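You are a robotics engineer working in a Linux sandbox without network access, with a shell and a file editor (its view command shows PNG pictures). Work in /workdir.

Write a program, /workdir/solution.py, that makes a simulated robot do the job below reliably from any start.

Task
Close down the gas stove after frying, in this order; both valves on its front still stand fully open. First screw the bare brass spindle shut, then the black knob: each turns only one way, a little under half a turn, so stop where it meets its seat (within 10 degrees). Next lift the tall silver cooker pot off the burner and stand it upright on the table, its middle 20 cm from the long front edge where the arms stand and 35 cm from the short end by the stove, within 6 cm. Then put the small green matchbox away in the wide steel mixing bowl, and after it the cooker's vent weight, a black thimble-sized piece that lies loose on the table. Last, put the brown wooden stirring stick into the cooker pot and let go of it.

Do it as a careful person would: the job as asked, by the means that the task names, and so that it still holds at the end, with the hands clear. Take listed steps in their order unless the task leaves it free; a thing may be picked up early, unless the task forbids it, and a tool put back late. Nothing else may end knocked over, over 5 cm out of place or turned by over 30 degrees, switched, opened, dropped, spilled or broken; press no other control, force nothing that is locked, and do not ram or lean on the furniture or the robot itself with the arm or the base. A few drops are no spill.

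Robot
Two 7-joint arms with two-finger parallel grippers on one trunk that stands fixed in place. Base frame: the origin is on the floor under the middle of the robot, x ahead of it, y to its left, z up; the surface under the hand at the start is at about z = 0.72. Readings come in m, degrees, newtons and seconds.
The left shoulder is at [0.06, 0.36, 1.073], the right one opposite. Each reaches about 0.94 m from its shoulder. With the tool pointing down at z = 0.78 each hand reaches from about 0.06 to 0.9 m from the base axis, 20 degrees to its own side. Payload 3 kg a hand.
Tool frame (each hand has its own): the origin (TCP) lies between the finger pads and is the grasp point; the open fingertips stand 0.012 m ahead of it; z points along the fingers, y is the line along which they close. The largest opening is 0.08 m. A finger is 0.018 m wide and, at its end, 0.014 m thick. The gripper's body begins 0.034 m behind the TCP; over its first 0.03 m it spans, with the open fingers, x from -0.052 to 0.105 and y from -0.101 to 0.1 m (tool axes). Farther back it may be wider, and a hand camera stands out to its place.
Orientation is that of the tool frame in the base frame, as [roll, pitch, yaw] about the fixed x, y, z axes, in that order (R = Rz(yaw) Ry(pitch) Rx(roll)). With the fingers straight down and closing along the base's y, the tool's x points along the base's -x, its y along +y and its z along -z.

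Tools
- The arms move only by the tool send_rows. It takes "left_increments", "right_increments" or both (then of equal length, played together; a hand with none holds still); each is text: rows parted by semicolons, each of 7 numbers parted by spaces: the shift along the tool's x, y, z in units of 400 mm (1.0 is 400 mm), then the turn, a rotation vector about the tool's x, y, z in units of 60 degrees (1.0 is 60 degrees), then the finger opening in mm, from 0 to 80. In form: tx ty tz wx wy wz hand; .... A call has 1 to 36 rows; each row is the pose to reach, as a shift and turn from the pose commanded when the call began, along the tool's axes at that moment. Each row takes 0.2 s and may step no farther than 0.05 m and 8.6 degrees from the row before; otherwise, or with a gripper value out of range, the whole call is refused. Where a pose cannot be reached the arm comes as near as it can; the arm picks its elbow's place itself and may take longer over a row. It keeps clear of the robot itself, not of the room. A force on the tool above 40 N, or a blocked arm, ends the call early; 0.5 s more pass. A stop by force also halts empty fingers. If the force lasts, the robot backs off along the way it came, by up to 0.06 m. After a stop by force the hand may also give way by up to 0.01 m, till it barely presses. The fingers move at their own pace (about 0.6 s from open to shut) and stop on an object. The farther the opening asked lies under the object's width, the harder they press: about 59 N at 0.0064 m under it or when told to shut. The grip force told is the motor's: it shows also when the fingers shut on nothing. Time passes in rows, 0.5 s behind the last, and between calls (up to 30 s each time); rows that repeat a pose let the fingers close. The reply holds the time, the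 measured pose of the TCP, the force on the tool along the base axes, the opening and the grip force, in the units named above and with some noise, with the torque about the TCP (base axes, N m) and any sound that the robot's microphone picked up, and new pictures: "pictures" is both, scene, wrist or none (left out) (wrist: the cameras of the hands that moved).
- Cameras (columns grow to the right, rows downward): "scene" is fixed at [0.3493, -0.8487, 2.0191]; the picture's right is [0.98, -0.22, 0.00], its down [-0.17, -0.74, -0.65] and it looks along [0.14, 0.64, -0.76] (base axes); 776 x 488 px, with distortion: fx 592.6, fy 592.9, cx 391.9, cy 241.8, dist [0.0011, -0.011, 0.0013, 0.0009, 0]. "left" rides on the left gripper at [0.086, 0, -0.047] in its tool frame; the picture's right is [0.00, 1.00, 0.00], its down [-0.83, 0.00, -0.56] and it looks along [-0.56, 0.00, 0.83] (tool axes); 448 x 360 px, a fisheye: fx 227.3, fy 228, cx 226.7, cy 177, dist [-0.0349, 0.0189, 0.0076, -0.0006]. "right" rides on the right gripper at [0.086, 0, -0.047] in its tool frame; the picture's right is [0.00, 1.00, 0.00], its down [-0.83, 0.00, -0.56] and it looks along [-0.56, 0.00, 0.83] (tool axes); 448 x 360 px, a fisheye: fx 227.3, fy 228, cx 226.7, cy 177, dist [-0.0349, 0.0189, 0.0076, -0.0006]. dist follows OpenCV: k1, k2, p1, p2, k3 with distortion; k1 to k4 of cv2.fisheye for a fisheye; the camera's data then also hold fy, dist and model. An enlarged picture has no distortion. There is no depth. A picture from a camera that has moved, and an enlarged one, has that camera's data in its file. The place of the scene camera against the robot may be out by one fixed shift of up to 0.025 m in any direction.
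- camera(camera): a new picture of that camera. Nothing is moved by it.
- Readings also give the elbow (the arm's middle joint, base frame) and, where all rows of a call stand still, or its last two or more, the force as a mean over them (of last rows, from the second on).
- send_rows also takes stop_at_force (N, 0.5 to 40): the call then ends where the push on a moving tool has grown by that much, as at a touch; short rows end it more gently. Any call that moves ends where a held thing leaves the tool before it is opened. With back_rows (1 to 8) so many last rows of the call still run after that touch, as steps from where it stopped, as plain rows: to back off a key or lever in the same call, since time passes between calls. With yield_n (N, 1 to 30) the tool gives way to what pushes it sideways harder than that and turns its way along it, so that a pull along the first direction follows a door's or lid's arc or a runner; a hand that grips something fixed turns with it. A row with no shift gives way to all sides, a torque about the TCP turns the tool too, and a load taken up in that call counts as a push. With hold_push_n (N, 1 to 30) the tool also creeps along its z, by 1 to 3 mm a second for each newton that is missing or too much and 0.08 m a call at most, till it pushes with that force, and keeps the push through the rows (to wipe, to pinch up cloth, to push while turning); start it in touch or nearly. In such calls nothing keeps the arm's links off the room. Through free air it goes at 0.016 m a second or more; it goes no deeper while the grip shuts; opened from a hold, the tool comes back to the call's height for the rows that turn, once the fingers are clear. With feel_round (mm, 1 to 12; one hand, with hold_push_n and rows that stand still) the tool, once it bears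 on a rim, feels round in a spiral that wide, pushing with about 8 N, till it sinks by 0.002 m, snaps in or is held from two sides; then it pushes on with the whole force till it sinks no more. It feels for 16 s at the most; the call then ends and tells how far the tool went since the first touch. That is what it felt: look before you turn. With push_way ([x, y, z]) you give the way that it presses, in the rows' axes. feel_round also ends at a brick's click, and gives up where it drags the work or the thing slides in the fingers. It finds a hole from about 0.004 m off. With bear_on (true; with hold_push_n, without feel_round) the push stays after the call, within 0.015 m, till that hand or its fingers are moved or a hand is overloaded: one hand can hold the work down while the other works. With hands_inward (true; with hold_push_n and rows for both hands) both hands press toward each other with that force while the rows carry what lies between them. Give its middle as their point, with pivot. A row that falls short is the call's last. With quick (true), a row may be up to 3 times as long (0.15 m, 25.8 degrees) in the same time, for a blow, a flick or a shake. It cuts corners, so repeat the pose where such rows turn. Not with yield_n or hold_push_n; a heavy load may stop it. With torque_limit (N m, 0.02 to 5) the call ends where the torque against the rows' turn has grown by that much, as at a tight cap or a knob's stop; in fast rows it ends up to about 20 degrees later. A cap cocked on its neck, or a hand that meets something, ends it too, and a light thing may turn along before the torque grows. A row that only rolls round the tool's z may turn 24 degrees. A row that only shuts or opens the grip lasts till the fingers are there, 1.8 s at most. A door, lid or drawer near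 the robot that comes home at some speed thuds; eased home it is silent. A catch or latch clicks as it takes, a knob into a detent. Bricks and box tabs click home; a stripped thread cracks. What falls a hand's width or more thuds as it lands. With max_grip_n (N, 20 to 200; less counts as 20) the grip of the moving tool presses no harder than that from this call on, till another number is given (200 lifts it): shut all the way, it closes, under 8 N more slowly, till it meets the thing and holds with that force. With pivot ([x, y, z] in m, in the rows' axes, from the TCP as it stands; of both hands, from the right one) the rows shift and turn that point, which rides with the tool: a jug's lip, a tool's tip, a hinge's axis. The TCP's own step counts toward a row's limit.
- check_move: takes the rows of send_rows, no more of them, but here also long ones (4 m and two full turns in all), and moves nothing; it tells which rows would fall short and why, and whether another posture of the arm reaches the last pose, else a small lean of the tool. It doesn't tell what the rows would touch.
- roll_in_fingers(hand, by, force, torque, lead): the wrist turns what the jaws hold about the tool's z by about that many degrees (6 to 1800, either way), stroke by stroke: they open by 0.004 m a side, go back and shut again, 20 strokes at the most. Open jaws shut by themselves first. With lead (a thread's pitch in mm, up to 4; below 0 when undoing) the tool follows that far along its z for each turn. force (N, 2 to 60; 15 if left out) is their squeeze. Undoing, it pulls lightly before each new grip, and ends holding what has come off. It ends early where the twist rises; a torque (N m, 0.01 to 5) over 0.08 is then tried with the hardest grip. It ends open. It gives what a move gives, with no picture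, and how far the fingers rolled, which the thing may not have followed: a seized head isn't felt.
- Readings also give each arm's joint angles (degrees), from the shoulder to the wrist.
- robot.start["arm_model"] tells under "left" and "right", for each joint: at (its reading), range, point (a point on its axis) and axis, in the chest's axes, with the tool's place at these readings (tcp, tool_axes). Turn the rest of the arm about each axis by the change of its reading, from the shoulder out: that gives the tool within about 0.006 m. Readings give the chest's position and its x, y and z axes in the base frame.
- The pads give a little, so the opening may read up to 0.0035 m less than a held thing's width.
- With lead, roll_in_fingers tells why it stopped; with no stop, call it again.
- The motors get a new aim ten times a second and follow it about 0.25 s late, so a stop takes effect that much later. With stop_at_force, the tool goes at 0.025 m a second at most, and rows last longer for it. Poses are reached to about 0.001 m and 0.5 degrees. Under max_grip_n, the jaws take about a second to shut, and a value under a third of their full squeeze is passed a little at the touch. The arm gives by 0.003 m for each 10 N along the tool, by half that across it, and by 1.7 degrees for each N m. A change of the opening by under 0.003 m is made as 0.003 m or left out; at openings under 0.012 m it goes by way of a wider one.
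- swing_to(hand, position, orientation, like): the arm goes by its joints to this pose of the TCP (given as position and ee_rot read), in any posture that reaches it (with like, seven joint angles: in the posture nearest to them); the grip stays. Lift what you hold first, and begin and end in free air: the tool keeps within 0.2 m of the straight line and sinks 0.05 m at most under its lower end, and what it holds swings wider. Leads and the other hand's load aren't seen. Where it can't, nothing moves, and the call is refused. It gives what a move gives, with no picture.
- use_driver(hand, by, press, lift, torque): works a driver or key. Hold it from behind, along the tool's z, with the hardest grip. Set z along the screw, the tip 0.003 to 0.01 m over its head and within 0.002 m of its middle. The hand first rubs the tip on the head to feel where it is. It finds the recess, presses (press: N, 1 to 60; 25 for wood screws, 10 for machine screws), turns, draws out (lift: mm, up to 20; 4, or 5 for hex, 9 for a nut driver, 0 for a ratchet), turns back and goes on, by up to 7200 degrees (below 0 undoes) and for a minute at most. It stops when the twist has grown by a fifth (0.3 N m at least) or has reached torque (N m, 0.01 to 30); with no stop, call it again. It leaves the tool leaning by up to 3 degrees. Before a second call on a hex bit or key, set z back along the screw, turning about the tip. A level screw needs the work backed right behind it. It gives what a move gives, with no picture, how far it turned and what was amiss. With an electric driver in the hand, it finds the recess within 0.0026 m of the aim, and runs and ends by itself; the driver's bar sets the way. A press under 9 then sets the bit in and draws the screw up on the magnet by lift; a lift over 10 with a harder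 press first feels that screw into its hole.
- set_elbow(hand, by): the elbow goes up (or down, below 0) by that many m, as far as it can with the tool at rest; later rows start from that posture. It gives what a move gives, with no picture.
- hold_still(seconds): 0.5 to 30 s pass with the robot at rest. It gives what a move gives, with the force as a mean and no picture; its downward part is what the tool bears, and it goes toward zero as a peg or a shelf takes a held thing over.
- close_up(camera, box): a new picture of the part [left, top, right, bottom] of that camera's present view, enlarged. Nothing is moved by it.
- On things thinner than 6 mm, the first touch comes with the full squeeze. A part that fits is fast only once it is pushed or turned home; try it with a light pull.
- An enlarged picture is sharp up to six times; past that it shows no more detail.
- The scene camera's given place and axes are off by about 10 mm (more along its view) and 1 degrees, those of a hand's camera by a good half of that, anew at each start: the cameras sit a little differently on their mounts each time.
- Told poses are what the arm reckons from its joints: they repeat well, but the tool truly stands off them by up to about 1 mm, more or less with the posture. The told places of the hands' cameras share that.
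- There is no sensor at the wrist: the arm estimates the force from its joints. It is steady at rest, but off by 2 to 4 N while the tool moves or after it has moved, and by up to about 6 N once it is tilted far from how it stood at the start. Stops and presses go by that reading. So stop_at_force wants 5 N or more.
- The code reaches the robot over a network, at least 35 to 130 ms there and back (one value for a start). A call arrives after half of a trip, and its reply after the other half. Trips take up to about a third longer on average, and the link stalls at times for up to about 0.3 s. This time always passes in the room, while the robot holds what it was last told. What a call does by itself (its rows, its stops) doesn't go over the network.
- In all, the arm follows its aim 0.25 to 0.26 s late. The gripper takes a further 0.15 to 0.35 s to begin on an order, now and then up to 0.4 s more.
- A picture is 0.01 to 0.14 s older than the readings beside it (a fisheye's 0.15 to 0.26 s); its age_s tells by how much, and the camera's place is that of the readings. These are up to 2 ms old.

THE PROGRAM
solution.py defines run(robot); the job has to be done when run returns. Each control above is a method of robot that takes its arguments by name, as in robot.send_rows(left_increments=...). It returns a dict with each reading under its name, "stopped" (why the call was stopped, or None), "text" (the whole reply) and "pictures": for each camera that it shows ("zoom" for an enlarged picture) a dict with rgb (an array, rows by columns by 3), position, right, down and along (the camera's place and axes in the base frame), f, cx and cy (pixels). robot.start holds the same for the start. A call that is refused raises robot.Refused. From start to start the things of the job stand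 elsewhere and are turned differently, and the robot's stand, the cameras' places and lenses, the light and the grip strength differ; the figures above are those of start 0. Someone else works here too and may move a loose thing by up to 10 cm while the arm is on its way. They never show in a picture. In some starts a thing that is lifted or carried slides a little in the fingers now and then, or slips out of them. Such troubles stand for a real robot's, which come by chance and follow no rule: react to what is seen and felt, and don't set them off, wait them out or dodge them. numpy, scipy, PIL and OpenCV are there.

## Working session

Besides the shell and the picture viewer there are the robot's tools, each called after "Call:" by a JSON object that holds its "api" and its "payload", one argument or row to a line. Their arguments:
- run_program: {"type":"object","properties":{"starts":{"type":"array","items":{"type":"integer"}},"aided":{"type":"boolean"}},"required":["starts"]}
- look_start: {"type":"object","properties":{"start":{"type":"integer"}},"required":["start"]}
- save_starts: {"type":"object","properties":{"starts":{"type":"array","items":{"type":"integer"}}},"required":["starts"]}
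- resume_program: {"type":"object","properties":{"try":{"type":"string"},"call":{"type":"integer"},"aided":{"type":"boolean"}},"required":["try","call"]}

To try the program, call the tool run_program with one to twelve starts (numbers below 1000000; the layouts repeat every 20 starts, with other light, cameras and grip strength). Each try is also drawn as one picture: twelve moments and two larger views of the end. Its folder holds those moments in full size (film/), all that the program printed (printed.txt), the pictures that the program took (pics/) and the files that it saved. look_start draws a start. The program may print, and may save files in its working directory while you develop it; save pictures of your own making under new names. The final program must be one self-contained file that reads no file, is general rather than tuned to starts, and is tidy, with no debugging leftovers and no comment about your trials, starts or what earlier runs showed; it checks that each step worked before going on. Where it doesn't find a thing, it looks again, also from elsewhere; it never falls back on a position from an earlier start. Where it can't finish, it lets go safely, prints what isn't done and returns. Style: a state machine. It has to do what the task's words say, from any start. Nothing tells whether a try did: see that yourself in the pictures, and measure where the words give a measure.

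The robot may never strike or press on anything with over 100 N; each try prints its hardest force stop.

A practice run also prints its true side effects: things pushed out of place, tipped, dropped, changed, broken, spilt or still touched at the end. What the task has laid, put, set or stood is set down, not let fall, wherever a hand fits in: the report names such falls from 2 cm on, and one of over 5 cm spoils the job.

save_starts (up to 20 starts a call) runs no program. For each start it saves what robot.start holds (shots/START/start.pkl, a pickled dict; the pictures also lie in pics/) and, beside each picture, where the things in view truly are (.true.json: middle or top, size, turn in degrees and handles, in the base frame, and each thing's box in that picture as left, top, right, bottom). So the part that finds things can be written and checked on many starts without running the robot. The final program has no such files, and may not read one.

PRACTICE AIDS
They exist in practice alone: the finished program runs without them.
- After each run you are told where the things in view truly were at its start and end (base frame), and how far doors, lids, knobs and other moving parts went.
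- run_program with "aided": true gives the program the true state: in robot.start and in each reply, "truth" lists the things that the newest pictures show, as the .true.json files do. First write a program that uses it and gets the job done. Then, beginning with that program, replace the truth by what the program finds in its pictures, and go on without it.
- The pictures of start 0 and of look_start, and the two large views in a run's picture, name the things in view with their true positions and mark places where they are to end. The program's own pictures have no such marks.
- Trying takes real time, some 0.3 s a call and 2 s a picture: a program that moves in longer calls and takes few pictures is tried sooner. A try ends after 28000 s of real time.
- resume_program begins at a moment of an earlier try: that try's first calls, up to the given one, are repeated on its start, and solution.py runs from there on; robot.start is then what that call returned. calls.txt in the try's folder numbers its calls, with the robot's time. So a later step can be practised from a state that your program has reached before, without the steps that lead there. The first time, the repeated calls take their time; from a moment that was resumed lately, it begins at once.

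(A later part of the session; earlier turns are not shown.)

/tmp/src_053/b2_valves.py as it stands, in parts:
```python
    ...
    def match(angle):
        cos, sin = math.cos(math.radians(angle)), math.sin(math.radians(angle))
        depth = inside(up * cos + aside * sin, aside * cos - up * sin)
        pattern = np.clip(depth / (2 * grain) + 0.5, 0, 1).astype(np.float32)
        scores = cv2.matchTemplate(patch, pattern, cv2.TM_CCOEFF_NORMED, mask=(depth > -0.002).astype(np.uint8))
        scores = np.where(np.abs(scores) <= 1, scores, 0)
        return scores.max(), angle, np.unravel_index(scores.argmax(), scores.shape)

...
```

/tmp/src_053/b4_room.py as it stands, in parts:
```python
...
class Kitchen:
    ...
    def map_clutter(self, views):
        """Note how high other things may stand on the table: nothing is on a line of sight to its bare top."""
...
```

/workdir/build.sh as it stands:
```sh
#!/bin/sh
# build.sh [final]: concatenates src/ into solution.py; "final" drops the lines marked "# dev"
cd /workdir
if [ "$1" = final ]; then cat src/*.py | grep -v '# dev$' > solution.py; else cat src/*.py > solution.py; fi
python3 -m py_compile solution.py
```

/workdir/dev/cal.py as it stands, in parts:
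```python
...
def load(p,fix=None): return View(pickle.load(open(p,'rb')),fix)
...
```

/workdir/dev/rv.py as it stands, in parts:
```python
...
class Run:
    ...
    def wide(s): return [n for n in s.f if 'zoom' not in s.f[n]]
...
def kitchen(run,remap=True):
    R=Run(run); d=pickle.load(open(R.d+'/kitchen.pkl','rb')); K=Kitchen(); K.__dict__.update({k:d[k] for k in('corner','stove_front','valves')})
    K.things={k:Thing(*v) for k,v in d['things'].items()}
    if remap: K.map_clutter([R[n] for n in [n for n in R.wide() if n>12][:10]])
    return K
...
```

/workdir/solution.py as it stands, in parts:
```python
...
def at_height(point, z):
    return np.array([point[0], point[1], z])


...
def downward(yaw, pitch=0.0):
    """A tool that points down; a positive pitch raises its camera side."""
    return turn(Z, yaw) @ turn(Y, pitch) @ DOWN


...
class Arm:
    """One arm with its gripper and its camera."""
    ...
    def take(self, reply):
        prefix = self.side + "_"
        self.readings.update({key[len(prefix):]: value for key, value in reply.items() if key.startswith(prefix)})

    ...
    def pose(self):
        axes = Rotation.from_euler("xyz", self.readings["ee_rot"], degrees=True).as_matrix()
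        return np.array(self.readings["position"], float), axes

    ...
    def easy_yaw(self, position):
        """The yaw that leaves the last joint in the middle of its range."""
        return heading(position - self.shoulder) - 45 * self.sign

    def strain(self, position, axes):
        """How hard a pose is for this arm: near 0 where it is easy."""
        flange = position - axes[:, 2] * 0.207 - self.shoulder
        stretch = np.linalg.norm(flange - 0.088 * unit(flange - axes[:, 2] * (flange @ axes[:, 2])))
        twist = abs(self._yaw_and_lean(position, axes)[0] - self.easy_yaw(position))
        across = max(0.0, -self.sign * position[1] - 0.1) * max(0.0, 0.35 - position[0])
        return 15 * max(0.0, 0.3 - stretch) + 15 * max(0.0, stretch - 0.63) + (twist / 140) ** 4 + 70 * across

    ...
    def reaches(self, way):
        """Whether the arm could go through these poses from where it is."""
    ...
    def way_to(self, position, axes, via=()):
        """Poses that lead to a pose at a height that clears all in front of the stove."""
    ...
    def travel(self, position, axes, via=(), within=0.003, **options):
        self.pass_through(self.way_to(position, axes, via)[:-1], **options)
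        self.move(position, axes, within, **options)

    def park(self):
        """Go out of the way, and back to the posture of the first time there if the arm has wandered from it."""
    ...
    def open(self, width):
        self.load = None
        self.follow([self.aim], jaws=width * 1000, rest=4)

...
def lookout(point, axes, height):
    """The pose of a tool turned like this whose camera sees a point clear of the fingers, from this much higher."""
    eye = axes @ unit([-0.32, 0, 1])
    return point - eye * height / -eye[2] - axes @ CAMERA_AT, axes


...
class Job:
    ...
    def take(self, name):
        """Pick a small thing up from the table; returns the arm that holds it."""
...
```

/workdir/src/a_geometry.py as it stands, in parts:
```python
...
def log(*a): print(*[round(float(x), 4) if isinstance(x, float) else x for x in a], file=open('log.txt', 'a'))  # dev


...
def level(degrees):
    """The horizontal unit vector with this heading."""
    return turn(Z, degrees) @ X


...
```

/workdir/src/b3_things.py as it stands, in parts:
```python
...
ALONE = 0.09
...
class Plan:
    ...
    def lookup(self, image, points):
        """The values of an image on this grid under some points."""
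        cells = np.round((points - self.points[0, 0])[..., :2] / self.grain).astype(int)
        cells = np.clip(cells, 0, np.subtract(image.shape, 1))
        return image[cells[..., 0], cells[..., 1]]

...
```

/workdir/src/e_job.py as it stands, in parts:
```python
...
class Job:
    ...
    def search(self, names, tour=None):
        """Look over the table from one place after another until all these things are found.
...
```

```bash
cd /workdir; sed -n '/STATE matchbox/,$p' runs/056_start238/log.txt | grep -v -e '^park' -e cand | cut -c1-250 | head -42; echo ....;  sed -n '/STATE weight/,$p' runs/056_start238/log.txt | grep -e '^place' -e '^lowered' -e lies_in -e 'spot .* bowl' -e '^aside' -e SETB | cut -c1-120 | head -70
```

```text
STATE matchbox
grasp matchbox left [0.5785 0.2226 0.7364] [(7.88, 'l', True), (8.45, 'l', False), (9.17, 'r', False)] -41 -21
spot left matchbox (array([0.5722, 0.2264, 0.735 ]), 138) 
spot left matchbox (array([0.5715, 0.2277, 0.735 ]), 138) 
stays 0.0016
down 0.0022 [-0.2  1.  -0.9]
shut 0.0357 0.036 [-0.5  0.5  0.2]
film 0
STATE matchbox
    cm left [ 0.2755 -0.363   0.7607] 10 left hand would fall short: row 7, 8 (row 7: the arm would meet the other arm; short by 0.025 m and 2.0 degrees; another posture of the arm reaches the last pose)
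    cm left [ 0.2745 -0.3632  0.7607] 10 left hand would fall short: row 7, 8 (row 7: the arm would meet the other arm; short by 0.012 m and 1.0 degrees; another posture of the arm reaches the last pose)
    cm left [ 0.2737 -0.3637  0.7607] 10 left hand would fall short: row 8, 9 (row 8: the arm would meet the other arm; short by 0.019 m and 0.0 degrees; another posture of the arm reaches the last pose)
    cm left [ 0.2764 -0.3631  0.7607] 10 left hand would fall short: row 7, 8 (row 7: the arm would meet the other arm; short by 0.037 m and 4.0 degrees; another posture of the arm reaches the last pose)
    cm left [ 0.273  -0.3643  0.7607] 10 left hand would fall short: row 9 (row 9: the arm would meet the other arm; short by 0.063 m and 21.0 degrees; another posture of the arm reaches the last pose)
    cm left [ 0.274  -0.3648  0.7574] 10 left hand would fall short: row 8, 9, 10 (row 8: the arm would meet the other arm; short by 0.019 m and 0.0 degrees; another posture of the arm reaches the last pose)
    cm left [ 0.2745 -0.3644  0.7574] 10 left hand would fall short: row 7, 8 (row 7: the arm would meet the other arm; short by 0.012 m and 1.0 degrees; another posture of the arm reaches the last pose)
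    cm left [ 0.2724 -0.3651  0.7607] 10 left hand would fall short: row 9, 10 (row 9: the arm would meet the other arm; short by 0.063 m and 21.0 degrees; another posture of the arm reaches the last pose)
    cm left [ 0.2752 -0.3641  0.7574] 10 left hand would fall short: row 7, 8 (row 7: the arm would meet the other arm; short by 0.025 m and 2.0 degrees; another posture of the arm reaches the last pose)
    cm left [ 0.2735 -0.3653  0.7574] 10 left hand would fall short: row 9 (row 9: the arm would meet the other arm; short by 0.065 m and 14.0 degrees; another posture of the arm reaches the last pose)
    cm left [ 0.2774 -0.3633  0.7607] 10 left hand would fall short: row 7, 8 (row 7: the arm would meet the other arm; short by 0.037 m and 5.0 degrees; another posture of the arm reaches the last pose)
    cm left [ 0.2759 -0.364   0.7574] 10 left hand would fall short: row 7, 8 (row 7: the arm would meet the other arm; short by 0.037 m and 4.0 degrees; another posture of the arm reaches the last pose)
    cm left [ 0.2732 -0.3659  0.7574] 10 left hand would fall short: row 9, 10 (row 9: the arm would meet the other arm; short by 0.065 m and 14.0 degrees; another posture of the arm reaches the last pose)
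    cm left [ 0.2722 -0.3661  0.7607] 10 left hand would fall short: row 9, 10 (row 9: the arm would meet the other arm; short by 0.062 m and 21.0 degrees; another posture of the arm reaches the last pose)
    cm left [ 0.2766 -0.3641  0.7574] 10 left hand would fall short: row 7, 8 (row 7: the arm would meet the other arm; short by 0.037 m and 5.0 degrees; another posture of the arm reaches the last pose)
    cm left [ 0.2782 -0.3639  0.7607] 10 left hand would fall short: row 7, 8 (row 7: the arm would meet the other arm; short by 0.037 m and 6.0 degrees; another posture of the arm reaches the last pose)
    cm left [ 0.2731 -0.3666  0.7574] 10 left hand would fall short: row 9, 10 (row 9: the arm would meet the other arm; short by 0.063 m and 13.0 degrees; another posture of the arm reaches the last pose)
    cm left [ 0.2772 -0.3644  0.7574] 10 left hand would fall short: row 7, 8 (row 7: the arm would meet the other arm; short by 0.037 m and 6.0 degrees; another posture of the arm reaches the last pose)
    cm left [ 0.2772 -0.3617  0.7656] 11 left hand would fall short: row 7, 8, 9 (row 7: the arm would meet the other arm; short by 0.037 m and 4.0 degrees; another posture of the arm reaches the last pose)
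    cm left [ 0.2759 -0.3615  0.7656] 11 left hand would fall short: row 7, 8, 9 (row 7: the arm would meet the other arm; short by 0.025 m and 2.0 degrees; another posture of the arm reaches the last pose)
    cm left [ 0.2721 -0.367   0.7607] 10 left hand would fall short: row 9, 10 (row 9: the arm would meet the other arm; short by 0.06 m and 20.0 degrees; no clear posture reaches the last pose from here; it does with the tool turned by [-27.0, 7.0, 
    cm left [ 0.2745 -0.3616  0.7656] 11 left hand would fall short: row 7, 8, 9 (row 7: the arm would meet the other arm; short by 0.012 m and 1.0 degrees; another posture of the arm reaches the last pose)
    cm left [ 0.2733 -0.3621  0.7656] 11 left hand would fall short: row 8, 9, 10 (row 8: the arm would meet the other arm; short by 0.019 m and 0.0 degrees; another posture of the arm reaches the last pose)
    cm left [ 0.2777 -0.3649  0.7574] 10 left hand would fall short: row 7, 8 (row 7: the arm would meet the other arm; short by 0.037 m and 7.0 degrees; another posture of the arm reaches the last pose)
    cm left [ 0.2722 -0.3629  0.7656] 11 left hand would fall short: row 9 (row 9: the arm would meet the other arm; short by 0.01 m and 5.0 degrees; another posture of the arm reaches the last pose)
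    cm left [ 0.2785 -0.3622  0.7656] 11 left hand would fall short: row 7, 8, 9 (row 7: the arm would meet the other arm; short by 0.037 m and 5.0 degrees; another posture of the arm reaches the last pose)
    cm left [ 0.2788 -0.3646  0.7607] 10 left hand would fall short: row 7, 8 (row 7: the arm would meet the other arm; short by 0.037 m and 7.0 degrees; another posture of the arm reaches the last pose)
    cm left [ 0.2732 -0.3673  0.7574] 10 left hand would fall short: row 9, 10 (row 9: the arm would meet the other arm; short by 0.061 m and 13.0 degrees; no clear posture reaches the last pose from here; it does with the tool turned by [-7.0, 13.0,
    cm left [ 0.2713 -0.364   0.7656] 11 left hand would fall short: row 9, 10, 11 (row 9: the arm would meet the other arm; short by 0.01 m and 5.0 degrees; another posture of the arm reaches the last pose)
    cm left [ 0.2756 -0.3653  0.752 ] 10 left hand would fall short: row 7, 8, 9, 10 (row 7: the arm would meet the other arm; short by 0.037 m and 6.0 degrees; another posture of the arm reaches the last pose)
    cm left [ 0.2753 -0.3654  0.752 ] 10 left hand would fall short: row 7, 8, 9, 10 (row 7: the arm would meet the other arm; short by 0.037 m and 5.0 degrees; another posture of the arm reaches the last pose)
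    cm left [ 0.276  -0.3653  0.752 ] 10 left hand would fall short: row 7, 8, 9, 10 (row 7: the arm would meet the other arm; short by 0.037 m and 7.0 degrees; another posture of the arm reaches the last pose)
    cm left [ 0.275  -0.3656  0.752 ] 10 left hand would fall short: row 7, 8, 9, 10 (row 7: the arm would meet the other arm; short by 0.037 m and 4.0 degrees; another posture of the arm reaches the last pose)
....
aside weight [0.3897 0.2918 0.736 ] 120
aside weight [ 0.4679 -0.1889  0.7336] -30
place weight [ 0.2574 -0.3563  0.7656] [4.22] 0 30
spot right bowl (array([ 0.2778, -0.3697,  0.782 ]), 0) [0.8, 0.21, 0.16]
spot right bowl None [0.16]
aside weight [0.3873 0.2921 0.7384] -180
aside weight [ 0.4296 -0.1491  0.7348] -120
aside weight [ 0.4307 -0.107   0.7337] 90
aside weight [ 0.4297 -0.1088  0.7372] -120
aside weight [ 0.4313 -0.1073  0.7338] 90
aside weight [ 0.43   -0.1085  0.7372] -120
aside weight [ 0.4314 -0.1069  0.7341] 120
aside weight [ 0.4295 -0.1088  0.7369] -120
aside weight [ 0.4307 -0.1074  0.7336] 120
aside weight [ 0.4301 -0.108   0.7368] -120
aside weight [ 0.4305 -0.1071  0.7333] 120
aside weight [ 0.4301 -0.1083  0.7366] -120
aside weight [0.3906 0.2932 0.7334] 120
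aside weight [ 0.4708 -0.1878  0.7351] -30
aside weight [0.3896 0.2929 0.7337] 120
aside weight [ 0.4709 -0.2278  0.7344] -30
aside weight [ 0.4303 -0.1081  0.7339] 120
place weight [ 0.2515 -0.3545  0.7574] [4.79] -30 14
spot left bowl (array([ 0.2818, -0.3697,  0.782 ]), 0) [0.78, 0.16, 0.15]
spot left bowl None [0.19, 0.14]
place weight [ 0.2555 -0.3545  0.7574] [4.74] -30 14
spot left bowl (array([ 0.2818, -0.3697,  0.782 ]), 0) [0.8, 0.16, 0.15]
spot left bowl None [0.2, 0.14]
place weight [ 0.2555 -0.3545  0.7574] [4.74] -30 14
spot left bowl (array([ 0.2808, -0.3707,  0.782 ]), 0) [0.78, 0.17, 0.15]
lowered 0.0009 [ 0.4 -1.1 -0.4] 0.0183
```

```bash
cd /workdir; sed -n '/STATE matchbox/,$p' runs/056_start238/log.txt | grep -v -e '^park' -e cand | awk '/ cm /{ r=$0; sub(/.*\(row [0-9]+: /,"",r); sub(/;.*/,"",r); k=$2" "r; c[k]++; next} { for(k in c) print "      ",c[k],k; delete c; print substr($0,1,150)}' | sed -n 9,75p; grep " cm right" runs/056_start238/log.txt | head -3 | cut -c1-330; grep -h -e "^place" -e "^aside" runs/050_start18/log.txt
```

```text
STATE matchbox
       40 left the arm would meet the other arm
  handy matchbox [ 0.43  -0.268  0.72 ] 90 [2.43]
aside matchbox [ 0.4288 -0.2755  0.7373] -90
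spot left matchbox (array([ 0.4278, -0.2698,  0.735 ]), 90) 
STATE matchbox
grasp matchbox right [ 0.4278 -0.2698  0.7358] [(2.51, 'r', True), (2.53, 'r', False), (2.72, 'r', False)] 90 14
spot right matchbox (array([ 0.429 , -0.2703,  0.735 ]), 90) 
spot right matchbox (array([ 0.4275, -0.2702,  0.735 ]), 90) 
stays 0.0015
down 0.001 [-0.6  0.8  1.3]
shut 0.0357 0.036 [-0.6  0.8  1.4]
film 0
STATE matchbox
       3 right the arm would meet the robot's body
       34 right joint 2, 4 at its end (1 is at the shoulder)
       3 right joint 4 at its end (1 is at the shoulder)
  handy matchbox [0.39   0.292  0.7203] 180 [2.67]
aside matchbox [0.389  0.2925 0.7359] 180
spot right matchbox (array([0.3912, 0.295 , 0.735 ]), 180) 
STATE matchbox
grasp matchbox left [0.3912 0.295  0.734 ] [(2.51, 'l', True), (2.6, 'l', False), (2.76, 'l', False)] 0 0
spot left matchbox (array([0.39 , 0.293, 0.735]), 180) 
spot left matchbox (array([0.3885, 0.2935, 0.735 ]), 180) 
stays 0.0016
down 0.0008 [-1.8  1.3 -0.6]
shut 0.0357 0.036 [-1.5  1.3 -0.6]
film 0
STATE matchbox
       12 left the arm would meet the other arm
place matchbox [ 0.2852 -0.373   0.752 ] [3.7] -30 0
spot left bowl (array([ 0.2798, -0.3697,  0.782 ]), 0) [0.74, 0.17, 0.16]
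spot left bowl (array([ 0.2808, -0.3717,  0.782 ]), 0) [0.43]
stays 0.0022
lowered 0.0025 [0.4 0.3 1. ] 0.0357
STATE matchbox
spot left bowl (array([ 0.2798, -0.3707,  0.782 ]), 0) [0.79, 0.31, 0.28]
lies_in matchbox [(array([ 0.0079, -0.0068, -0.047 ]), 150)]
STATE weight
SWUNG [-17.6, -14.8, -32.7, 116.0, -8.0, 76.6, -47.4] [0.3505 0.7602 1.1804]
grasp weight right [ 0.4646 -0.4752  0.7364] [(4.28, 'r', True), (4.35, 'r', False), (4.54, 'r', False)] -15 -21
spot right weight (array([ 0.4656, -0.473 ,  0.738 ]), 0) [1.56]
spot right weight (array([ 0.4662, -0.4736,  0.738 ]), 0) [1.15]
stays 0.0008
down 0.0007 [-1.5 -2.4  1.4]
shut 0.0177 0.019 [-1.6 -2.3  1.3]
film 0
STATE weight
       40 right joint 2, 4 at its end (1 is at the shoulder)
  handy weight [0.39  0.292 0.72 ] 45 [2.27]
aside weight [0.3897 0.2918 0.736 ] 120
spot right weight (array([0.3894, 0.2938, 0.738 ]), 0) [1.19]
STATE weight
grasp weight left [0.3894 0.2938 0.734 ] [(2.29, 'l', True), (2.29, 'l', False), (2.29, 'l', False)] -60 0
spot left weight (array([0.3892, 0.2966, 0.738 ]), 0) [1.5]
spot left weight (array([0.3888, 0.2972, 0.738 ]), 0) [1.35]
stays 0.0007
down 0.0025 [-0.9 -2.8  0.4]
shut 0.0177 0.019 [-0.8 -2.7  0.4]
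film 0
STATE weight
       40 left the arm would meet the other arm
  handy weight [ 0.47  -0.188  0.72 ] 120 [2.01]
aside weight [ 0.4679 -0.1889  0.7336] -30
short left [ 0.4679 -0.1889  0.7636] [-3.3 -0.1 -0.7] 0.2 [44.7, 49.2, 9.9, 93.0, -11.7, 38.8, 30.4]
spot left weight (array([ 0.4696, -0.1898,  0.738 ]), 0) [1.5]
STATE weight
    cm right [ 0.2878 -0.3672  0.7574] 9 right hand would fall short: row 7 (row 7: joint 2, 4 at its end (1 is at the shoulder); short by 0.019 m and 0.0 degrees; another posture of the arm reaches the last pose)
    cm right [ 0.2875 -0.3641  0.7574] 8 right hand would fall short: row 6 (row 6: joint 2, 4 at its end (1 is at the shoulder); short by 0.019 m and 0.0 degrees; another posture of the arm reaches the last pose)
    cm right [ 0.2872 -0.3703  0.7574] 9 right hand would fall short: row 7 (row 7: joint 2, 4 at its end (1 is at the shoulder); short by 0.019 m and 0.0 degrees; another posture of the arm reaches the last pose)
aside stick [ 0.3473 -0.1456  0.7366] 150
place matchbox [ 0.2932 -0.3801  0.752 ] [3.98] -30 0
aside weight [ 0.4287 -0.1059  0.7364] -30
place weight [ 0.2523 -0.3541  0.7578] [4.9] -30 15
place weight [ 0.2523 -0.3541  0.7578] [4.9] -30 15
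place weight [ 0.2523 -0.3541  0.7578] [4.9] -30 15
place weight [ 0.2513 -0.3551  0.7578] [4.93] -30 15
place stick [0.3725 0.0298 0.8476] [1.36] 90 40
```

```bash
cd /workdir; cat src/[a-d]*.py > solution.py; cat >> solution.py <<'E'
def run(robot):
    L,R=Arm(robot,'left'),Arm(robot,'right')
    R.park(); L.park()
    out=open('probe.txt','w')
    for arm in (L,R):
        p=np.array([.45,-.15,.93]); arm.travel(p,downward(arm.easy_yaw(p)))
        print(arm.side,arm.readings['joint angles'],file=out)
        for b in ((.28,-.37),(.21,-.37),(.23,-.27)):
            c=np.array([*b,.782]); print(arm.side,b,'yaw across; cell = [old hover][own-axes hover][no hover] strain',file=out)
            for pitch in (-30,-14,0,14,30):
                row=[]
                for yaw in range(-180,180,30):
                    ax=downward(yaw,pitch); pos=at_height(c,.752+abs(pitch)*.00045); tail=[(pos+Z*.1,ax),(pos,ax)]
                    plain=arm.reaches(arm.way_to(*tail[0])+tail[1:])
                    o=arm.reaches(arm.way_to(*lookout(c,downward(yaw),.18))+tail)
                    w=pitch>0 and arm.reaches(arm.way_to(*lookout(c,ax,.18))+tail)
                    row.append('.o'[o]+'.w'[w]+'.n'[plain]+'%4.1f'%min(9.9,arm.strain(pos,ax)))
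                print('%3d'%pitch,' '.join(row),file=out)
        arm.park()
    out.close()
E
```

```text
(no output)
```

Call:
{"api": "run_program", "payload": {
  "starts": [18],
  "aided": true
}}

```text
start 18: the program ran to its end; ended at 143 s after 870 calls; force stops 0; side effects: none; picture: runs/057_start18/film.png
truly, at the start (base frame, m): brass gas spindle middle [0.661, 0.272, 0.795], turned to 160.0 degrees (shut 0.0, open 160.0); black gas knob middle [0.661, -0.092, 0.795], turned to 160.0 degrees (shut 0.0, open 160.0); pressure cooker pot middle [0.833, 0.253, 0.913], turned -90.0 degrees; cooking table top [0.535, -0.316, 0.72], turned -90.0 degrees; matchbox middle [0.572, 0.228, 0.727], turned -42.0 degrees; steel mixing bowl middle [0.28, -0.371, 0.751], turned 90.0 degrees; cooker vent weight middle [0.469, -0.473, 0.729], turned 102.0 degrees; wooden stirring stick middle [0.452, 0.157, 0.724], turned -94.0 degrees; power key middle [0.694, -0.147, 0.898], slid to -0.0 (shut 0.0, open 0.002); plus key middle [0.703, -0.107, 0.9], slid to -0.0 (shut 0.0, open 0.002); blue jar lid middle [0.598, -0.189, 0.838], turned -90.0 degrees; minus key middle [0.709, -0.017, 0.9], slid to -0.0 (shut 0.0, open 0.002); egg middle [0.823, -0.102, 0.927], turned 169.0 degrees; egg middle [0.83, -0.048, 0.927], turned 22.0 degrees; turmeric jar middle [0.598, -0.189, 0.781], turned -90.0 degrees
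truly, at the end (base frame, m): black gas knob middle [0.661, -0.092, 0.795], turned to 160.0 degrees (shut 0.0, open 160.0); pressure cooker pot middle [0.833, 0.253, 0.913], turned -90.0 degrees; cooking table top [0.535, -0.316, 0.72], turned -90.0 degrees; matchbox middle [0.572, 0.228, 0.727], turned -42.0 degrees; steel mixing bowl middle [0.28, -0.371, 0.751], turned 90.0 degrees; cooker vent weight middle [0.469, -0.473, 0.729], turned 102.0 degrees; wooden stirring stick middle [0.452, 0.157, 0.724], turned -94.0 degrees
truly, parts that move: brass gas spindle turns from 0 (shut) to 160 (open) degrees: 160 at the start, 160 to 160 on the way, 160 at the end; black gas knob turns from 0 (shut) to 160 (open) degrees: 160 at the start, 160 to 160 on the way, 160 at the end; power key slides from 0 (shut) to 2 (open) mm: -0 at the start, -0 to -0 on the way, -0 at the end; plus key slides from 0 (shut) to 2 (open) mm: -0 at the start, -0 to -0 on the way, -0 at the end; minus key slides from 0 (shut) to 2 (open) mm: -0 at the start, -0 to -0 on the way, -0 at the end
```

```bash
cd /workdir; ./build.sh; python3 -c "print('    '+' '.join('%7d'%y for y in range(-180,180,30)))"; cat runs/057_start18/probe.txt
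```

```text
       -180    -150    -120     -90     -60     -30       0      30      60      90     120     150
left [37.1, 26.0, 17.1, 105.5, -10.0, 49.8, -38.6]
left (0.28, -0.37) yaw across; cell = [old hover][own-axes hover][no hover] strain
-30 o.n 2.7 o.n 1.9 o.n 1.3 o.n 1.3 o.n 1.4 ... 1.5 ... 2.4 ... 3.9 ... 5.9 ... 5.1 ... 4.3 ... 3.5
-14 o.n 2.4 o.n 2.0 o.n 1.7 o.n 1.5 o.n 1.5 o.n 1.8 ... 2.5 ... 3.6 ... 5.3 ... 4.2 ... 3.4 o.n 2.9
  0 o.n 2.2 o.n 2.1 o.n 2.1 o.n 2.1 o.n 2.2 o.n 2.3 o.n 2.6 o.n 3.4 ... 4.8 o.n 3.5 o.n 2.7 o.n 2.3
 14 ... 2.0 ... 2.3 ... 2.6 ... 2.8 ... 2.9 o.n 2.8 own 2.9 own 3.3 .w. 4.3 own 2.9 own 2.1 o.n 1.8
 30 ... 1.9 ... 2.6 ... 3.3 ... 3.7 ... 3.8 ... 3.5 o.n 3.2 own 3.2 .wn 4.0 own 2.7 own 1.9 ... 1.5
left (0.21, -0.37) yaw across; cell = [old hover][own-axes hover][no hover] strain
-30 ..n 3.7 ..n 2.9 ... 2.6 ... 2.6 ... 2.7 ... 2.8 ... 3.6 ... 5.2 ... 7.0 ... 6.0 ... 5.3 ... 4.5
-14 ..n 3.4 ..n 3.0 ... 2.7 ... 2.6 ... 2.7 ... 3.0 ... 3.7 ... 4.9 ... 6.3 ... 5.1 ... 4.4 ..n 3.8
  0 ... 3.2 ... 3.2 ... 3.2 ... 3.2 ... 3.2 ... 3.4 ... 3.8 ... 4.6 ... 5.7 ... 4.4 ... 3.7 ... 3.3
 14 ... 3.1 ... 3.4 ... 3.8 ... 3.9 ... 3.9 ... 3.9 ... 4.0 ... 4.4 ... 5.3 ... 3.8 ... 3.1 ... 2.9
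 30 ... 3.1 ... 3.8 ... 4.5 ... 4.8 ... 4.8 ... 4.5 .wn 4.2 .wn 4.3 ... 5.2 ... 3.8 ... 3.1 ... 2.8
left (0.23, -0.27) yaw across; cell = [old hover][own-axes hover][no hover] strain
-30 o.n 1.5 o.n 1.4 o.n 1.4 o.n 1.4 ... 1.5 ... 1.6 ... 2.0 ... 2.7 ... 4.5 ... 3.5 ... 2.7 o.n 2.0
-14 o.n 1.5 o.n 1.4 o.n 1.4 o.n 1.4 ... 1.5 ... 1.6 ... 2.0 ... 2.7 ... 4.2 ... 2.7 ... 2.0 o.n 1.6
  0 o.n 1.5 o.n 1.4 o.n 1.4 ... 1.4 ... 1.5 o.n 1.6 ... 2.0 ... 2.7 ... 4.2 ... 2.7 ... 2.0 o.n 1.6
 14 ... 1.5 ... 1.4 o.. 1.4 ... 1.4 ... 1.5 own 1.6 own 2.0 own 2.7 ... 4.2 own 2.7 ... 2.0 ... 1.6
 30 ... 1.5 ... 1.4 ... 1.8 ... 2.2 ... 2.2 o.n 2.0 own 2.0 own 2.7 .wn 4.2 own 2.7 ... 2.0 ... 1.6
right [32.4, -4.6, -4.3, 147.6, -0.5, 36.9, -44.7]
right (0.28, -0.37) yaw across; cell = [old hover][own-axes hover][no hover] strain
-30 ..n 1.5 ..n 2.8 ... 3.0 ... 2.5 ... 2.4 ... 2.2 ... 1.9 ... 2.2 ... 2.1 ... 1.6 ..n 1.2 ..n 1.0
-14 ... 2.3 ... 3.5 ... 3.5 ... 2.7 ... 2.3 ... 2.2 ... 2.1 ... 2.1 ... 2.0 ... 1.9 ... 1.7 ..n 1.8
  0 ... 2.8 ... 3.9 ... 3.7 ... 2.7 ... 2.2 ... 2.0 ... 1.9 ... 1.9 ... 1.9 ... 1.9 ... 2.0 ... 2.2
 14 ... 3.0 ... 4.2 ... 3.8 ... 2.7 ... 1.9 .wn 1.5 own 1.4 .wn 1.5 ... 1.7 ... 1.9 ... 2.2 ... 2.5
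 30 ... 2.8 ... 4.2 ... 3.9 ... 2.4 .wn 1.4 .wn 0.8 own 0.6 .wn 0.7 .wn 1.2 ... 1.7 ... 2.2 ... 2.5
right (0.21, -0.37) yaw across; cell = [old hover][own-axes hover][no hover] strain
-30 ... 2.5 ... 3.8 ... 3.8 ... 3.2 ... 3.0 ... 2.7 ... 2.3 ... 2.7 ... 2.7 ... 2.4 ... 2.0 ... 2.0
-14 ... 3.3 ... 4.5 ... 4.2 ... 3.4 ... 2.9 ... 2.6 ... 2.5 ... 2.6 ... 2.6 ... 2.6 ... 2.5 ... 2.7
  0 ... 3.5 ... 4.7 ... 4.3 ... 3.3 ... 2.8 ... 2.6 ... 2.6 ... 2.6 ... 2.6 ... 2.6 ... 2.7 ... 2.9
 14 ... 3.4 ... 4.7 ... 4.4 ... 3.4 ... 2.7 ... 2.4 ... 2.3 ... 2.3 ... 2.5 ... 2.6 ... 2.7 ... 2.9
 30 ... 3.2 ... 4.8 ... 4.4 ... 3.1 ... 2.2 .w. 1.7 .wn 1.6 ... 1.7 ... 2.0 ... 2.5 ... 2.8 ... 3.0
right (0.23, -0.27) yaw across; cell = [old hover][own-axes hover][no hover] strain
-30 ..n 1.4 ..n 1.9 ..n 3.2 ..n 3.3 ... 2.8 ... 2.7 ... 2.4 ... 1.9 ... 2.4 ... 2.4 ... 1.9 ..n 1.5
-14 ... 2.2 ... 2.7 ... 3.9 ... 3.8 ... 3.0 ... 2.6 ... 2.4 ... 2.3 ... 2.3 ... 2.3 ... 2.2 ... 2.1
  0 ... 2.5 ... 3.1 ... 4.2 ... 4.0 ... 3.0 ... 2.5 ... 2.3 ... 2.2 ... 2.2 ... 2.2 ... 2.2 ... 2.3
 14 ... 2.7 ... 3.2 ... 4.4 ... 4.1 ... 3.0 ... 2.3 ... 1.9 ... 1.8 ... 1.8 ... 2.0 ... 2.2 ... 2.4
 30 ... 2.7 ... 2.8 ... 4.4 ... 4.2 ... 2.7 .wn 1.7 .wn 1.2 .wn 1.0 .wn 1.1 .wn 1.5 ... 2.0 ... 2.5
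```

```bash
cd /workdir; grep -n -e "^park" -e SWUNG -e "^STATE" -e "^place" runs/056_start238/log.txt | awk -F: '$1<900' | uniq -f1 | cut -c1-100 | sed -n 8,50p; cat dev/kin.py | head -40; python3 - <<'E'
import pickle
st=pickle.load(open('/workdir/shots/0/start.pkl','rb'))
for j in st['arm_model']['right']['joints'] if 'joints' in st['arm_model']['right'] else st['arm_model']['right'].items(): print(j)
E
```

```text
23:park left [-18.3, -14.6, -31.9, 116.0, -8.1, 76.7, -47.6]
24:park right [-11.3, -15.7, -38.0, 115.8, -9.8, 77.1, -45.9]
25:park left [-18.9, -14.7, -31.4, 116.0, -7.8, 76.8, -47.7]
26:STATE spindle
27:park right [-10.6, -16.0, -38.5, 115.9, -10.3, 76.9, -46.0]
35:STATE knob
36:park left [-28.2, -13.4, -23.5, 116.0, -5.2, 76.5, -49.9]
55:STATE make_room
72:park right [3.9, -20.3, -50.3, 115.6, -15.7, 78.4, -41.2]
74:park left [-26.7, -13.8, -24.2, 116.4, -6.2, 75.9, -48.8]
85:STATE pot
86:park right [-23.1, -14.1, -27.9, 116.3, -6.5, 76.4, -48.6]
92:STATE matchbox
145:park left [-50.0, -12.1, -3.5, 116.1, -0.9, 76.2, -53.2]
153:STATE matchbox
198:park right [-26.5, -13.6, -24.9, 116.1, -5.6, 76.4, -49.6]
206:STATE matchbox
219:place matchbox [ 0.2852 -0.373   0.752 ] [3.7] -30 0
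224:STATE matchbox
227:STATE weight
228:park left [-126.0, 77.9, 124.6, 109.9, -64.3, 116.9, -5.6]
229:SWUNG [-17.6, -14.8, -32.7, 116.0, -8.0, 76.6, -47.4] [0.3505 0.7602 1.1804]
238:STATE weight
284:park right [-64.1, -12.7, 9.1, 116.4, 2.2, 76.1, -55.9]
292:STATE weight
339:park left [-0.4, -18.9, -46.5, 115.5, -14.1, 78.2, -42.7]
349:STATE weight
356:place weight [ 0.2574 -0.3563  0.7656] [4.22] 0 30
403:STATE weight
404:park right [-41.6, -12.4, -11.2, 116.0, -2.4, 76.3, -51.9]
412:STATE weight
457:park left [12.0, -24.5, -55.5, 115.1, -20.4, 80.0, -37.5]
467:STATE weight
512:park right [-49.5, -12.2, -4.3, 116.1, -0.5, 76.3, -53.3]
522:STATE weight
567:park left [11.4, -23.9, -55.3, 115.0, -19.8, 79.8, -37.7]
575:STATE weight
620:park right [-54.0, -12.6, 0.1, 116.5, 0.1, 76.0, -53.8]
630:STATE weight
675:park left [12.1, -24.5, -55.7, 115.2, -20.3, 79.9, -37.3]
683:STATE weight
728:park right [-61.4, -12.2, 6.5, 116.0, 1.7, 76.4, -55.2]
738:STATE weight
import pickle,numpy as np
from scipy.spatial.transform import Rotation as Rot
from scipy.optimize import least_squares
np.set_printoptions(precision=3, suppress=True, linewidth=160)
def rot(axis,deg): a=np.asarray(axis,float); return Rot.from_rotvec(a/np.linalg.norm(a)*np.radians(deg)).as_matrix()
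class Kin:
    def __init__(s,m,chest):
        s.at=np.array(m['at']); s.lim=np.array(m['range']); s.pt=np.array(m['point'])+chest; s.ax=np.array(m['axis']); s.ax/=np.linalg.norm(s.ax,axis=1,keepdims=True)
        s.tcp=np.array(m['tcp'])+chest; s.R=Rot.from_matrix(np.array(m['tool_axes']).T).as_matrix()
    def fk(s,q):
        R=np.eye(3); t=np.zeros(3); P=[];A=[]
        Rs=Rot.from_rotvec(s.ax*np.radians(q-s.at)[:,None]).as_matrix()
        for i in range(7):
            P.append(R@s.pt[i]+t); A.append(R@s.ax[i])
            t=t+R@(s.pt[i]-Rs[i]@s.pt[i]); R=R@Rs[i]
        return R@s.tcp+t,R@s.R,np.array(P),np.array(A)
    def ik(s,p,R,q,it=60):
        q=np.array(q,float)
        for _ in range(it):
            t,Rt,P,A=s.fk(q); e=np.r_[p-t,0.3*Rot.from_matrix(R@Rt.T).as_rotvec()]
            if np.abs(e).max()<1e-5: return q
            J=np.r_[np.cross(A,t-P).T,0.3*A.T]; d=np.degrees(J.T@np.linalg.solve(J@J.T+1e-5*np.eye(6),e))
            q=np.clip(q+d*min(1,20/np.abs(d).max()),s.lim[:,0],s.lim[:,1])
        return None
    def margin(s,q): return np.minimum(q-s.lim[:,0],s.lim[:,1]-q).min()
st=pickle.load(open('/workdir/shots/0/start.pkl','rb'))
K={h:Kin(st['arm_model'][h],np.array(st['chest position'])) for h in('left','right')}
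a=np.array([-0.848,0,0.530]); a/=np.linalg.norm(a); u=np.array([a[2],0,-a[0]]); Y=np.array([0,1.,0])
def frame(z,y): return np.stack([np.cross(y,z),y,z],1)
def fam(h,p,R,n=150,seed=0):
    rng=np.random.default_rng(seed); k=K[h]; S=[]
    for _ in range(n):
        q=k.ik(p,R,rng.uniform(k.lim[:,0],k.lim[:,1])*[0.7,1,0.7,1,1,1,1])
        if q is not None and abs(q[0])<110: S.append(q)
    S.sort(key=k.margin,reverse=True); out=[]
    for q in S:
        if all(np.abs(q-o).max()>45 for o in out): out.append(q)
    return out
if __name__=='__main__':
    print(K['left'].fk(np.array([-7.9, 32.9, 16.3, 124.6, -163.8, 36.4, 4.5]))[0])
('at', [22.23, -10.43, 10.75, 111.86, 1.95, 78.35, 32.49])
('range', [[-164.0, 164.0], [-99.0, 99.0], [-164.0, 164.0], [6.0, 174.0], [-164.0, 164.0], [-33.0, 179.0], [-209.0, 119.0]])
('point', [[0.06, -0.36, 0.0], [0.06, -0.36, 0.0], [0.0071, -0.3816, 0.3108], [0.075, -0.3372, 0.3255], [0.405, -0.1243, 0.3289], [0.405, -0.1243, 0.3289], [0.4794, -0.0771, 0.222]])
('axis', [[0.0, 0.0, 1.0], [-0.3783, 0.9257, 0.0], [-0.1675, -0.0685, 0.9835], [-0.5416, 0.84, -0.0338], [0.8269, 0.5251, -0.2012], [-0.5361, 0.8442, -0.0004], [0.0008, 0.0001, -1.0]])
('slides', [False, False, False, False, False, False, False])
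('tcp', [0.4795, -0.0771, 0.122])
('tool_axes', [[-1.0, 0.0012, -0.0008], [0.0012, 1.0, 0.0001], [0.0008, 0.0001, -1.0]])
```

```bash
cd /workdir; cat src/[a-d]*.py > solution.py; cat >> solution.py <<'E'
def run(robot):
    L,R=Arm(robot,'left'),Arm(robot,'right')
    R.park(); L.park()
    out=open('probe.txt','w')
    p=np.array([.57,.22,.78+.1]); L.travel(p+Z*.1,downward(-41,-21))
    print(L.readings['joint angles'],file=out)
    def test():
        print('right',R.readings['joint angles'],R.readings['elbow'],R.pose[0],file=out)
        for b in ((.28,-.37),(.21,-.37)):
            c=np.array([*b,.782]); rows=[]
            for pitch in (-14,0,14):
                row=''
                for yaw in range(-180,180,30):
                    ax=downward(yaw,pitch); pos=at_height(c,.752+abs(pitch)*.00045); tail=[(pos+Z*.1,ax),(pos,ax)]
                    row+='.o'[L.reaches(L.way_to(*lookout(c,downward(yaw,max(pitch,0)),.18))+tail)]
                rows.append(row)
            print('   ',b,rows,file=out)
    test()
    for place,like in (([.35,-.76,1.18],[-60,-12,6,116,2,76,-55]),([.35,-.76,1.18],[-25,-14,-26,116,-6,76,-49]),([.35,-.76,1.18],[30,-40,-66,113,-30,85,-30]),([.3,-.95,1.18],[-68,20,0,80,0,80,-68]),([.15,-.85,1.18],[-40,-15,-40,116,-10,78,-70])):
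        R.take(robot.swing_to(hand='right',position=place,orientation=[180.,0,180.],like=like)); R.aim=R.pose
        test()
    out.close()
E
```

```text
(no output)
```

Call:
{"api": "run_program", "payload": {
  "starts": [18],
  "aided": true
}}

```text
start 18: the program ran to its end; ended at 80 s after 440 calls; force stops 0; side effects: none; picture: runs/058_start18/film.png
truly, at the start (base frame, m): brass gas spindle middle [0.661, 0.272, 0.795], turned to 160.0 degrees (shut 0.0, open 160.0); black gas knob middle [0.661, -0.092, 0.795], turned to 160.0 degrees (shut 0.0, open 160.0); pressure cooker pot middle [0.833, 0.253, 0.913], turned -90.0 degrees; cooking table top [0.535, -0.316, 0.72], turned -90.0 degrees; matchbox middle [0.572, 0.228, 0.727], turned -42.0 degrees; steel mixing bowl middle [0.28, -0.371, 0.751], turned 90.0 degrees; cooker vent weight middle [0.469, -0.473, 0.729], turned 102.0 degrees; wooden stirring stick middle [0.452, 0.157, 0.724], turned -94.0 degrees; power key middle [0.694, -0.147, 0.898], slid to -0.0 (shut 0.0, open 0.002); plus key middle [0.703, -0.107, 0.9], slid to -0.0 (shut 0.0, open 0.002); blue jar lid middle [0.598, -0.189, 0.838], turned -90.0 degrees; minus key middle [0.709, -0.017, 0.9], slid to -0.0 (shut 0.0, open 0.002); egg middle [0.823, -0.102, 0.927], turned 169.0 degrees; egg middle [0.83, -0.048, 0.927], turned 22.0 degrees; turmeric jar middle [0.598, -0.189, 0.781], turned -90.0 degrees
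truly, at the end (base frame, m): brass gas spindle middle [0.661, 0.272, 0.795], turned to 160.0 degrees (shut 0.0, open 160.0); black gas knob middle [0.661, -0.092, 0.795], turned to 160.0 degrees (shut 0.0, open 160.0); pressure cooker pot middle [0.833, 0.253, 0.913], turned -90.0 degrees; cooking table top [0.535, -0.316, 0.72], turned -90.0 degrees; matchbox middle [0.572, 0.228, 0.727], turned -42.0 degrees; steel mixing bowl middle [0.28, -0.371, 0.751], turned 90.0 degrees; cooker vent weight middle [0.469, -0.473, 0.729], turned 102.0 degrees; wooden stirring stick middle [0.452, 0.157, 0.724], turned -94.0 degrees; spent match middle [0.706, 0.221, 0.826], turned 47.0 degrees; spent match middle [0.719, 0.198, 0.826], turned 42.0 degrees; spent match middle [0.733, 0.262, 0.826], turned 16.0 degrees; matchbox tray middle [0.572, 0.228, 0.726], slid to 0.0 (shut 0.0, open 0.036); dry peel flake middle [0.607, 0.198, 0.721], turned -10.0 degrees; bunched plastic bag middle [0.598, 0.32, 0.734]; eggshell piece middle [0.628, 0.212, 0.722], turned -70.0 degrees; eggshell piece middle [0.623, 0.248, 0.722], turned -130.0 degrees
truly, parts that move: brass gas spindle turns from 0 (shut) to 160 (open) degrees: 160 at the start, 160 to 160 on the way, 160 at the end; black gas knob turns from 0 (shut) to 160 (open) degrees: 160 at the start, 160 to 160 on the way, 160 at the end; power key slides from 0 (shut) to 2 (open) mm: -0 at the start, -0 to -0 on the way, -0 at the end; plus key slides from 0 (shut) to 2 (open) mm: -0 at the start, -0 to -0 on the way, -0 at the end; minus key slides from 0 (shut) to 2 (open) mm: -0 at the start, -0 to -0 on the way, -0 at the end; matchbox tray slides from 0 (shut) to 36 (open) mm: 0 at the start, 0 to 0 on the way, 0 at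 the end
```

```bash
cd /workdir; ./build.sh; cat runs/058_start18/probe.txt
```

```text
[23.5, -1.9, -8.0, 141.8, 22.7, 22.7, -45.2]
right [-7.8, -16.8, -41.0, 115.9, -11.0, 77.3, -45.2] [0.021, -0.409, 1.3939] [ 0.3488 -0.7603  1.18  ]
    (0.28, -0.37) ['..oooo.....o', '..oooooo...o', '......ooo...']
    (0.21, -0.37) ['............', '............', '............']
right [-58.3, -12.2, 3.8, 116.0, 0.9, 76.3, -54.9] [0.0722, -0.3691, 1.3992] [ 0.3498 -0.7601  1.1801]
    (0.28, -0.37) ['............', '............', '............']
    (0.21, -0.37) ['............', '............', '............']
right [-24.8, -13.7, -26.3, 115.9, -6.2, 76.6, -49.2] [0.0421, -0.392, 1.3979] [ 0.35   -0.7599  1.1803]
    (0.28, -0.37) ['............', '............', '......oo....']
    (0.21, -0.37) ['............', '............', '............']
right [25.4, -35.3, -62.7, 114.3, -31.0, 84.7, -28.8] [-0.0461, -0.4919, 1.353] [ 0.3504 -0.7596  1.1795]
    (0.28, -0.37) ['oooooo.....o', 'oooooooo...o', '......ooo...']
    (0.21, -0.37) ['............', '............', '............']
right [-62.3, 14.3, -6.5, 83.9, 1.4, 82.0, -68.9] [0.125, -0.504, 1.359] [ 0.2993 -0.9503  1.1795]
    (0.28, -0.37) ['............', '............', '............']
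    (0.21, -0.37) ['............', '............', '............']
right [-37.9, -15.1, -37.2, 115.6, -9.4, 76.5, -71.8] [0.0141, -0.3878, 1.395] [ 0.1499 -0.8492  1.1793]
    (0.28, -0.37) ['............', '............', '......oo....']
    (0.21, -0.37) ['............', '............', '............']
```

```bash
cd /workdir; python3 - <<'E'
import glob,re,collections
D=collections.defaultdict(list); moved=[]
for f in sorted(glob.glob('runs/05[0-6]*/log.txt')):
    L=open(f).read().split('\n')
    for i,l in enumerate(L):
        if re.match('place (matchbox|weight)',l):
            p=int(l.split()[-1]); seq=[x for x in L[i+1:i+8] if not x.startswith(('park','short','    cm'))]
            if len(seq)>2 and 'bowl' in seq[1] and seq[2].startswith('stays'):
                D[p].append(re.search(r'\[([0-9.]*)[^\[]*$',seq[1])[1])
print({k:' '.join(v) for k,v in D.items()})
for f in sorted(glob.glob('runs/0[3-5]*/log.txt')):
    P=[[float(x) for x in m.split(',')[:2]] for m in re.findall(r'spot \w+ bowl \(array\(\[([^\]]*)\]',open(f).read())]
    if P and max(abs(p[0]-P[0][0])+abs(p[1]-P[0][1]) for p in P)>.035: print('bowl moved',f,P[0],P[-1])
E
cat > /tmp/t.py <<'E'
exec(open('/workdir/dev/rv.py').read())
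import re
for run in sorted(glob.glob('runs/056*'))[:12]:
    K=kitchen(run,False); w=K.things.pop('weight',None)
    R=Run(run); K.map_clutter([R[n] for n in [n for n in R.wide() if n>12][:10]])
    ring=np.array([level(a)*.015 for a in range(0,360,45)])
    h=lambda p:int(100*K.floor.lookup(K.heights,at_height(p,0)+ring).max())
    L=open(run+'/log.txt').read()
    c={}
    for m in re.finditer(r'cand \[([^\]]*)\] ([0-9.]*) \[([0-9.]*)',L):
        p=np.array(m[1].split(),float)
        if float(m[2])>ALONE and m[3] and float(m[3])>.3: c[tuple(p.round(2))]=(h(p),m[2],m[3])
    print(run[-3:],w and h(w.centre),c, re.findall(r'weight \(array[^\n]*\[([0-9.]*)',L)[:2])
E
python3 /tmp/t.py | sed 's/np.float64//g'
```

```text
{0: '0.14 0.13  0.5 0.4 0.4 0.39 0.12 0.13 0.12 0.51 0.44  0.41 0.47 0.12 0.13 0.13 0.12 0.12  0.41 0.41  0.15 0.41 0.13 0.13 0.52 0.47 0.47 0.43 0.45 0.43 0.52 0.46 0.41 0.43 0.13 0.1 0.4  0.45 0.13 0.14 0.4 0.48 0.39 0.16 0.16 0.35 0.39   0.49 0.12 0.12 0.39 0.43 0.49 0.45 0.43', 15: '0.14      0.17 0.17', -15: '0.56', 30: '0.14 0.14 0.16', -14: '0.52 0.52 0.51 0.49 0.45 0.4 0.54 0.51 0.47 0.57 0.49 0.48', -21: '0.48 0.5 0.52', 21: '0.11 0.11    ', 14: '  0.19 0.2'}
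bowl moved runs/049_start3/log.txt [0.343, -0.3205] [0.3451, -0.3205]
220 3 {} ['0.66', '0.57']
222 0 {} ['0.81', '0.85']
223 4 {} ['0.69', '0.58']
224 3 {} ['1.24', '1.29']
226 0 {} ['0.87', '0.82']
227 8 {(0.33, -0.39): (10, '0.44', '0.32')} ['1.17', '1.17']
228 0 {} ['0.71', '0.75']
229 3 {} ['1.31', '1.37']
231 11 {} ['1.34', '1.27']
233 1 {} ['1.18', '1.21']
237 2 {} ['1.38', '1.48']
238 3 {} ['1.23', '1.2']
```

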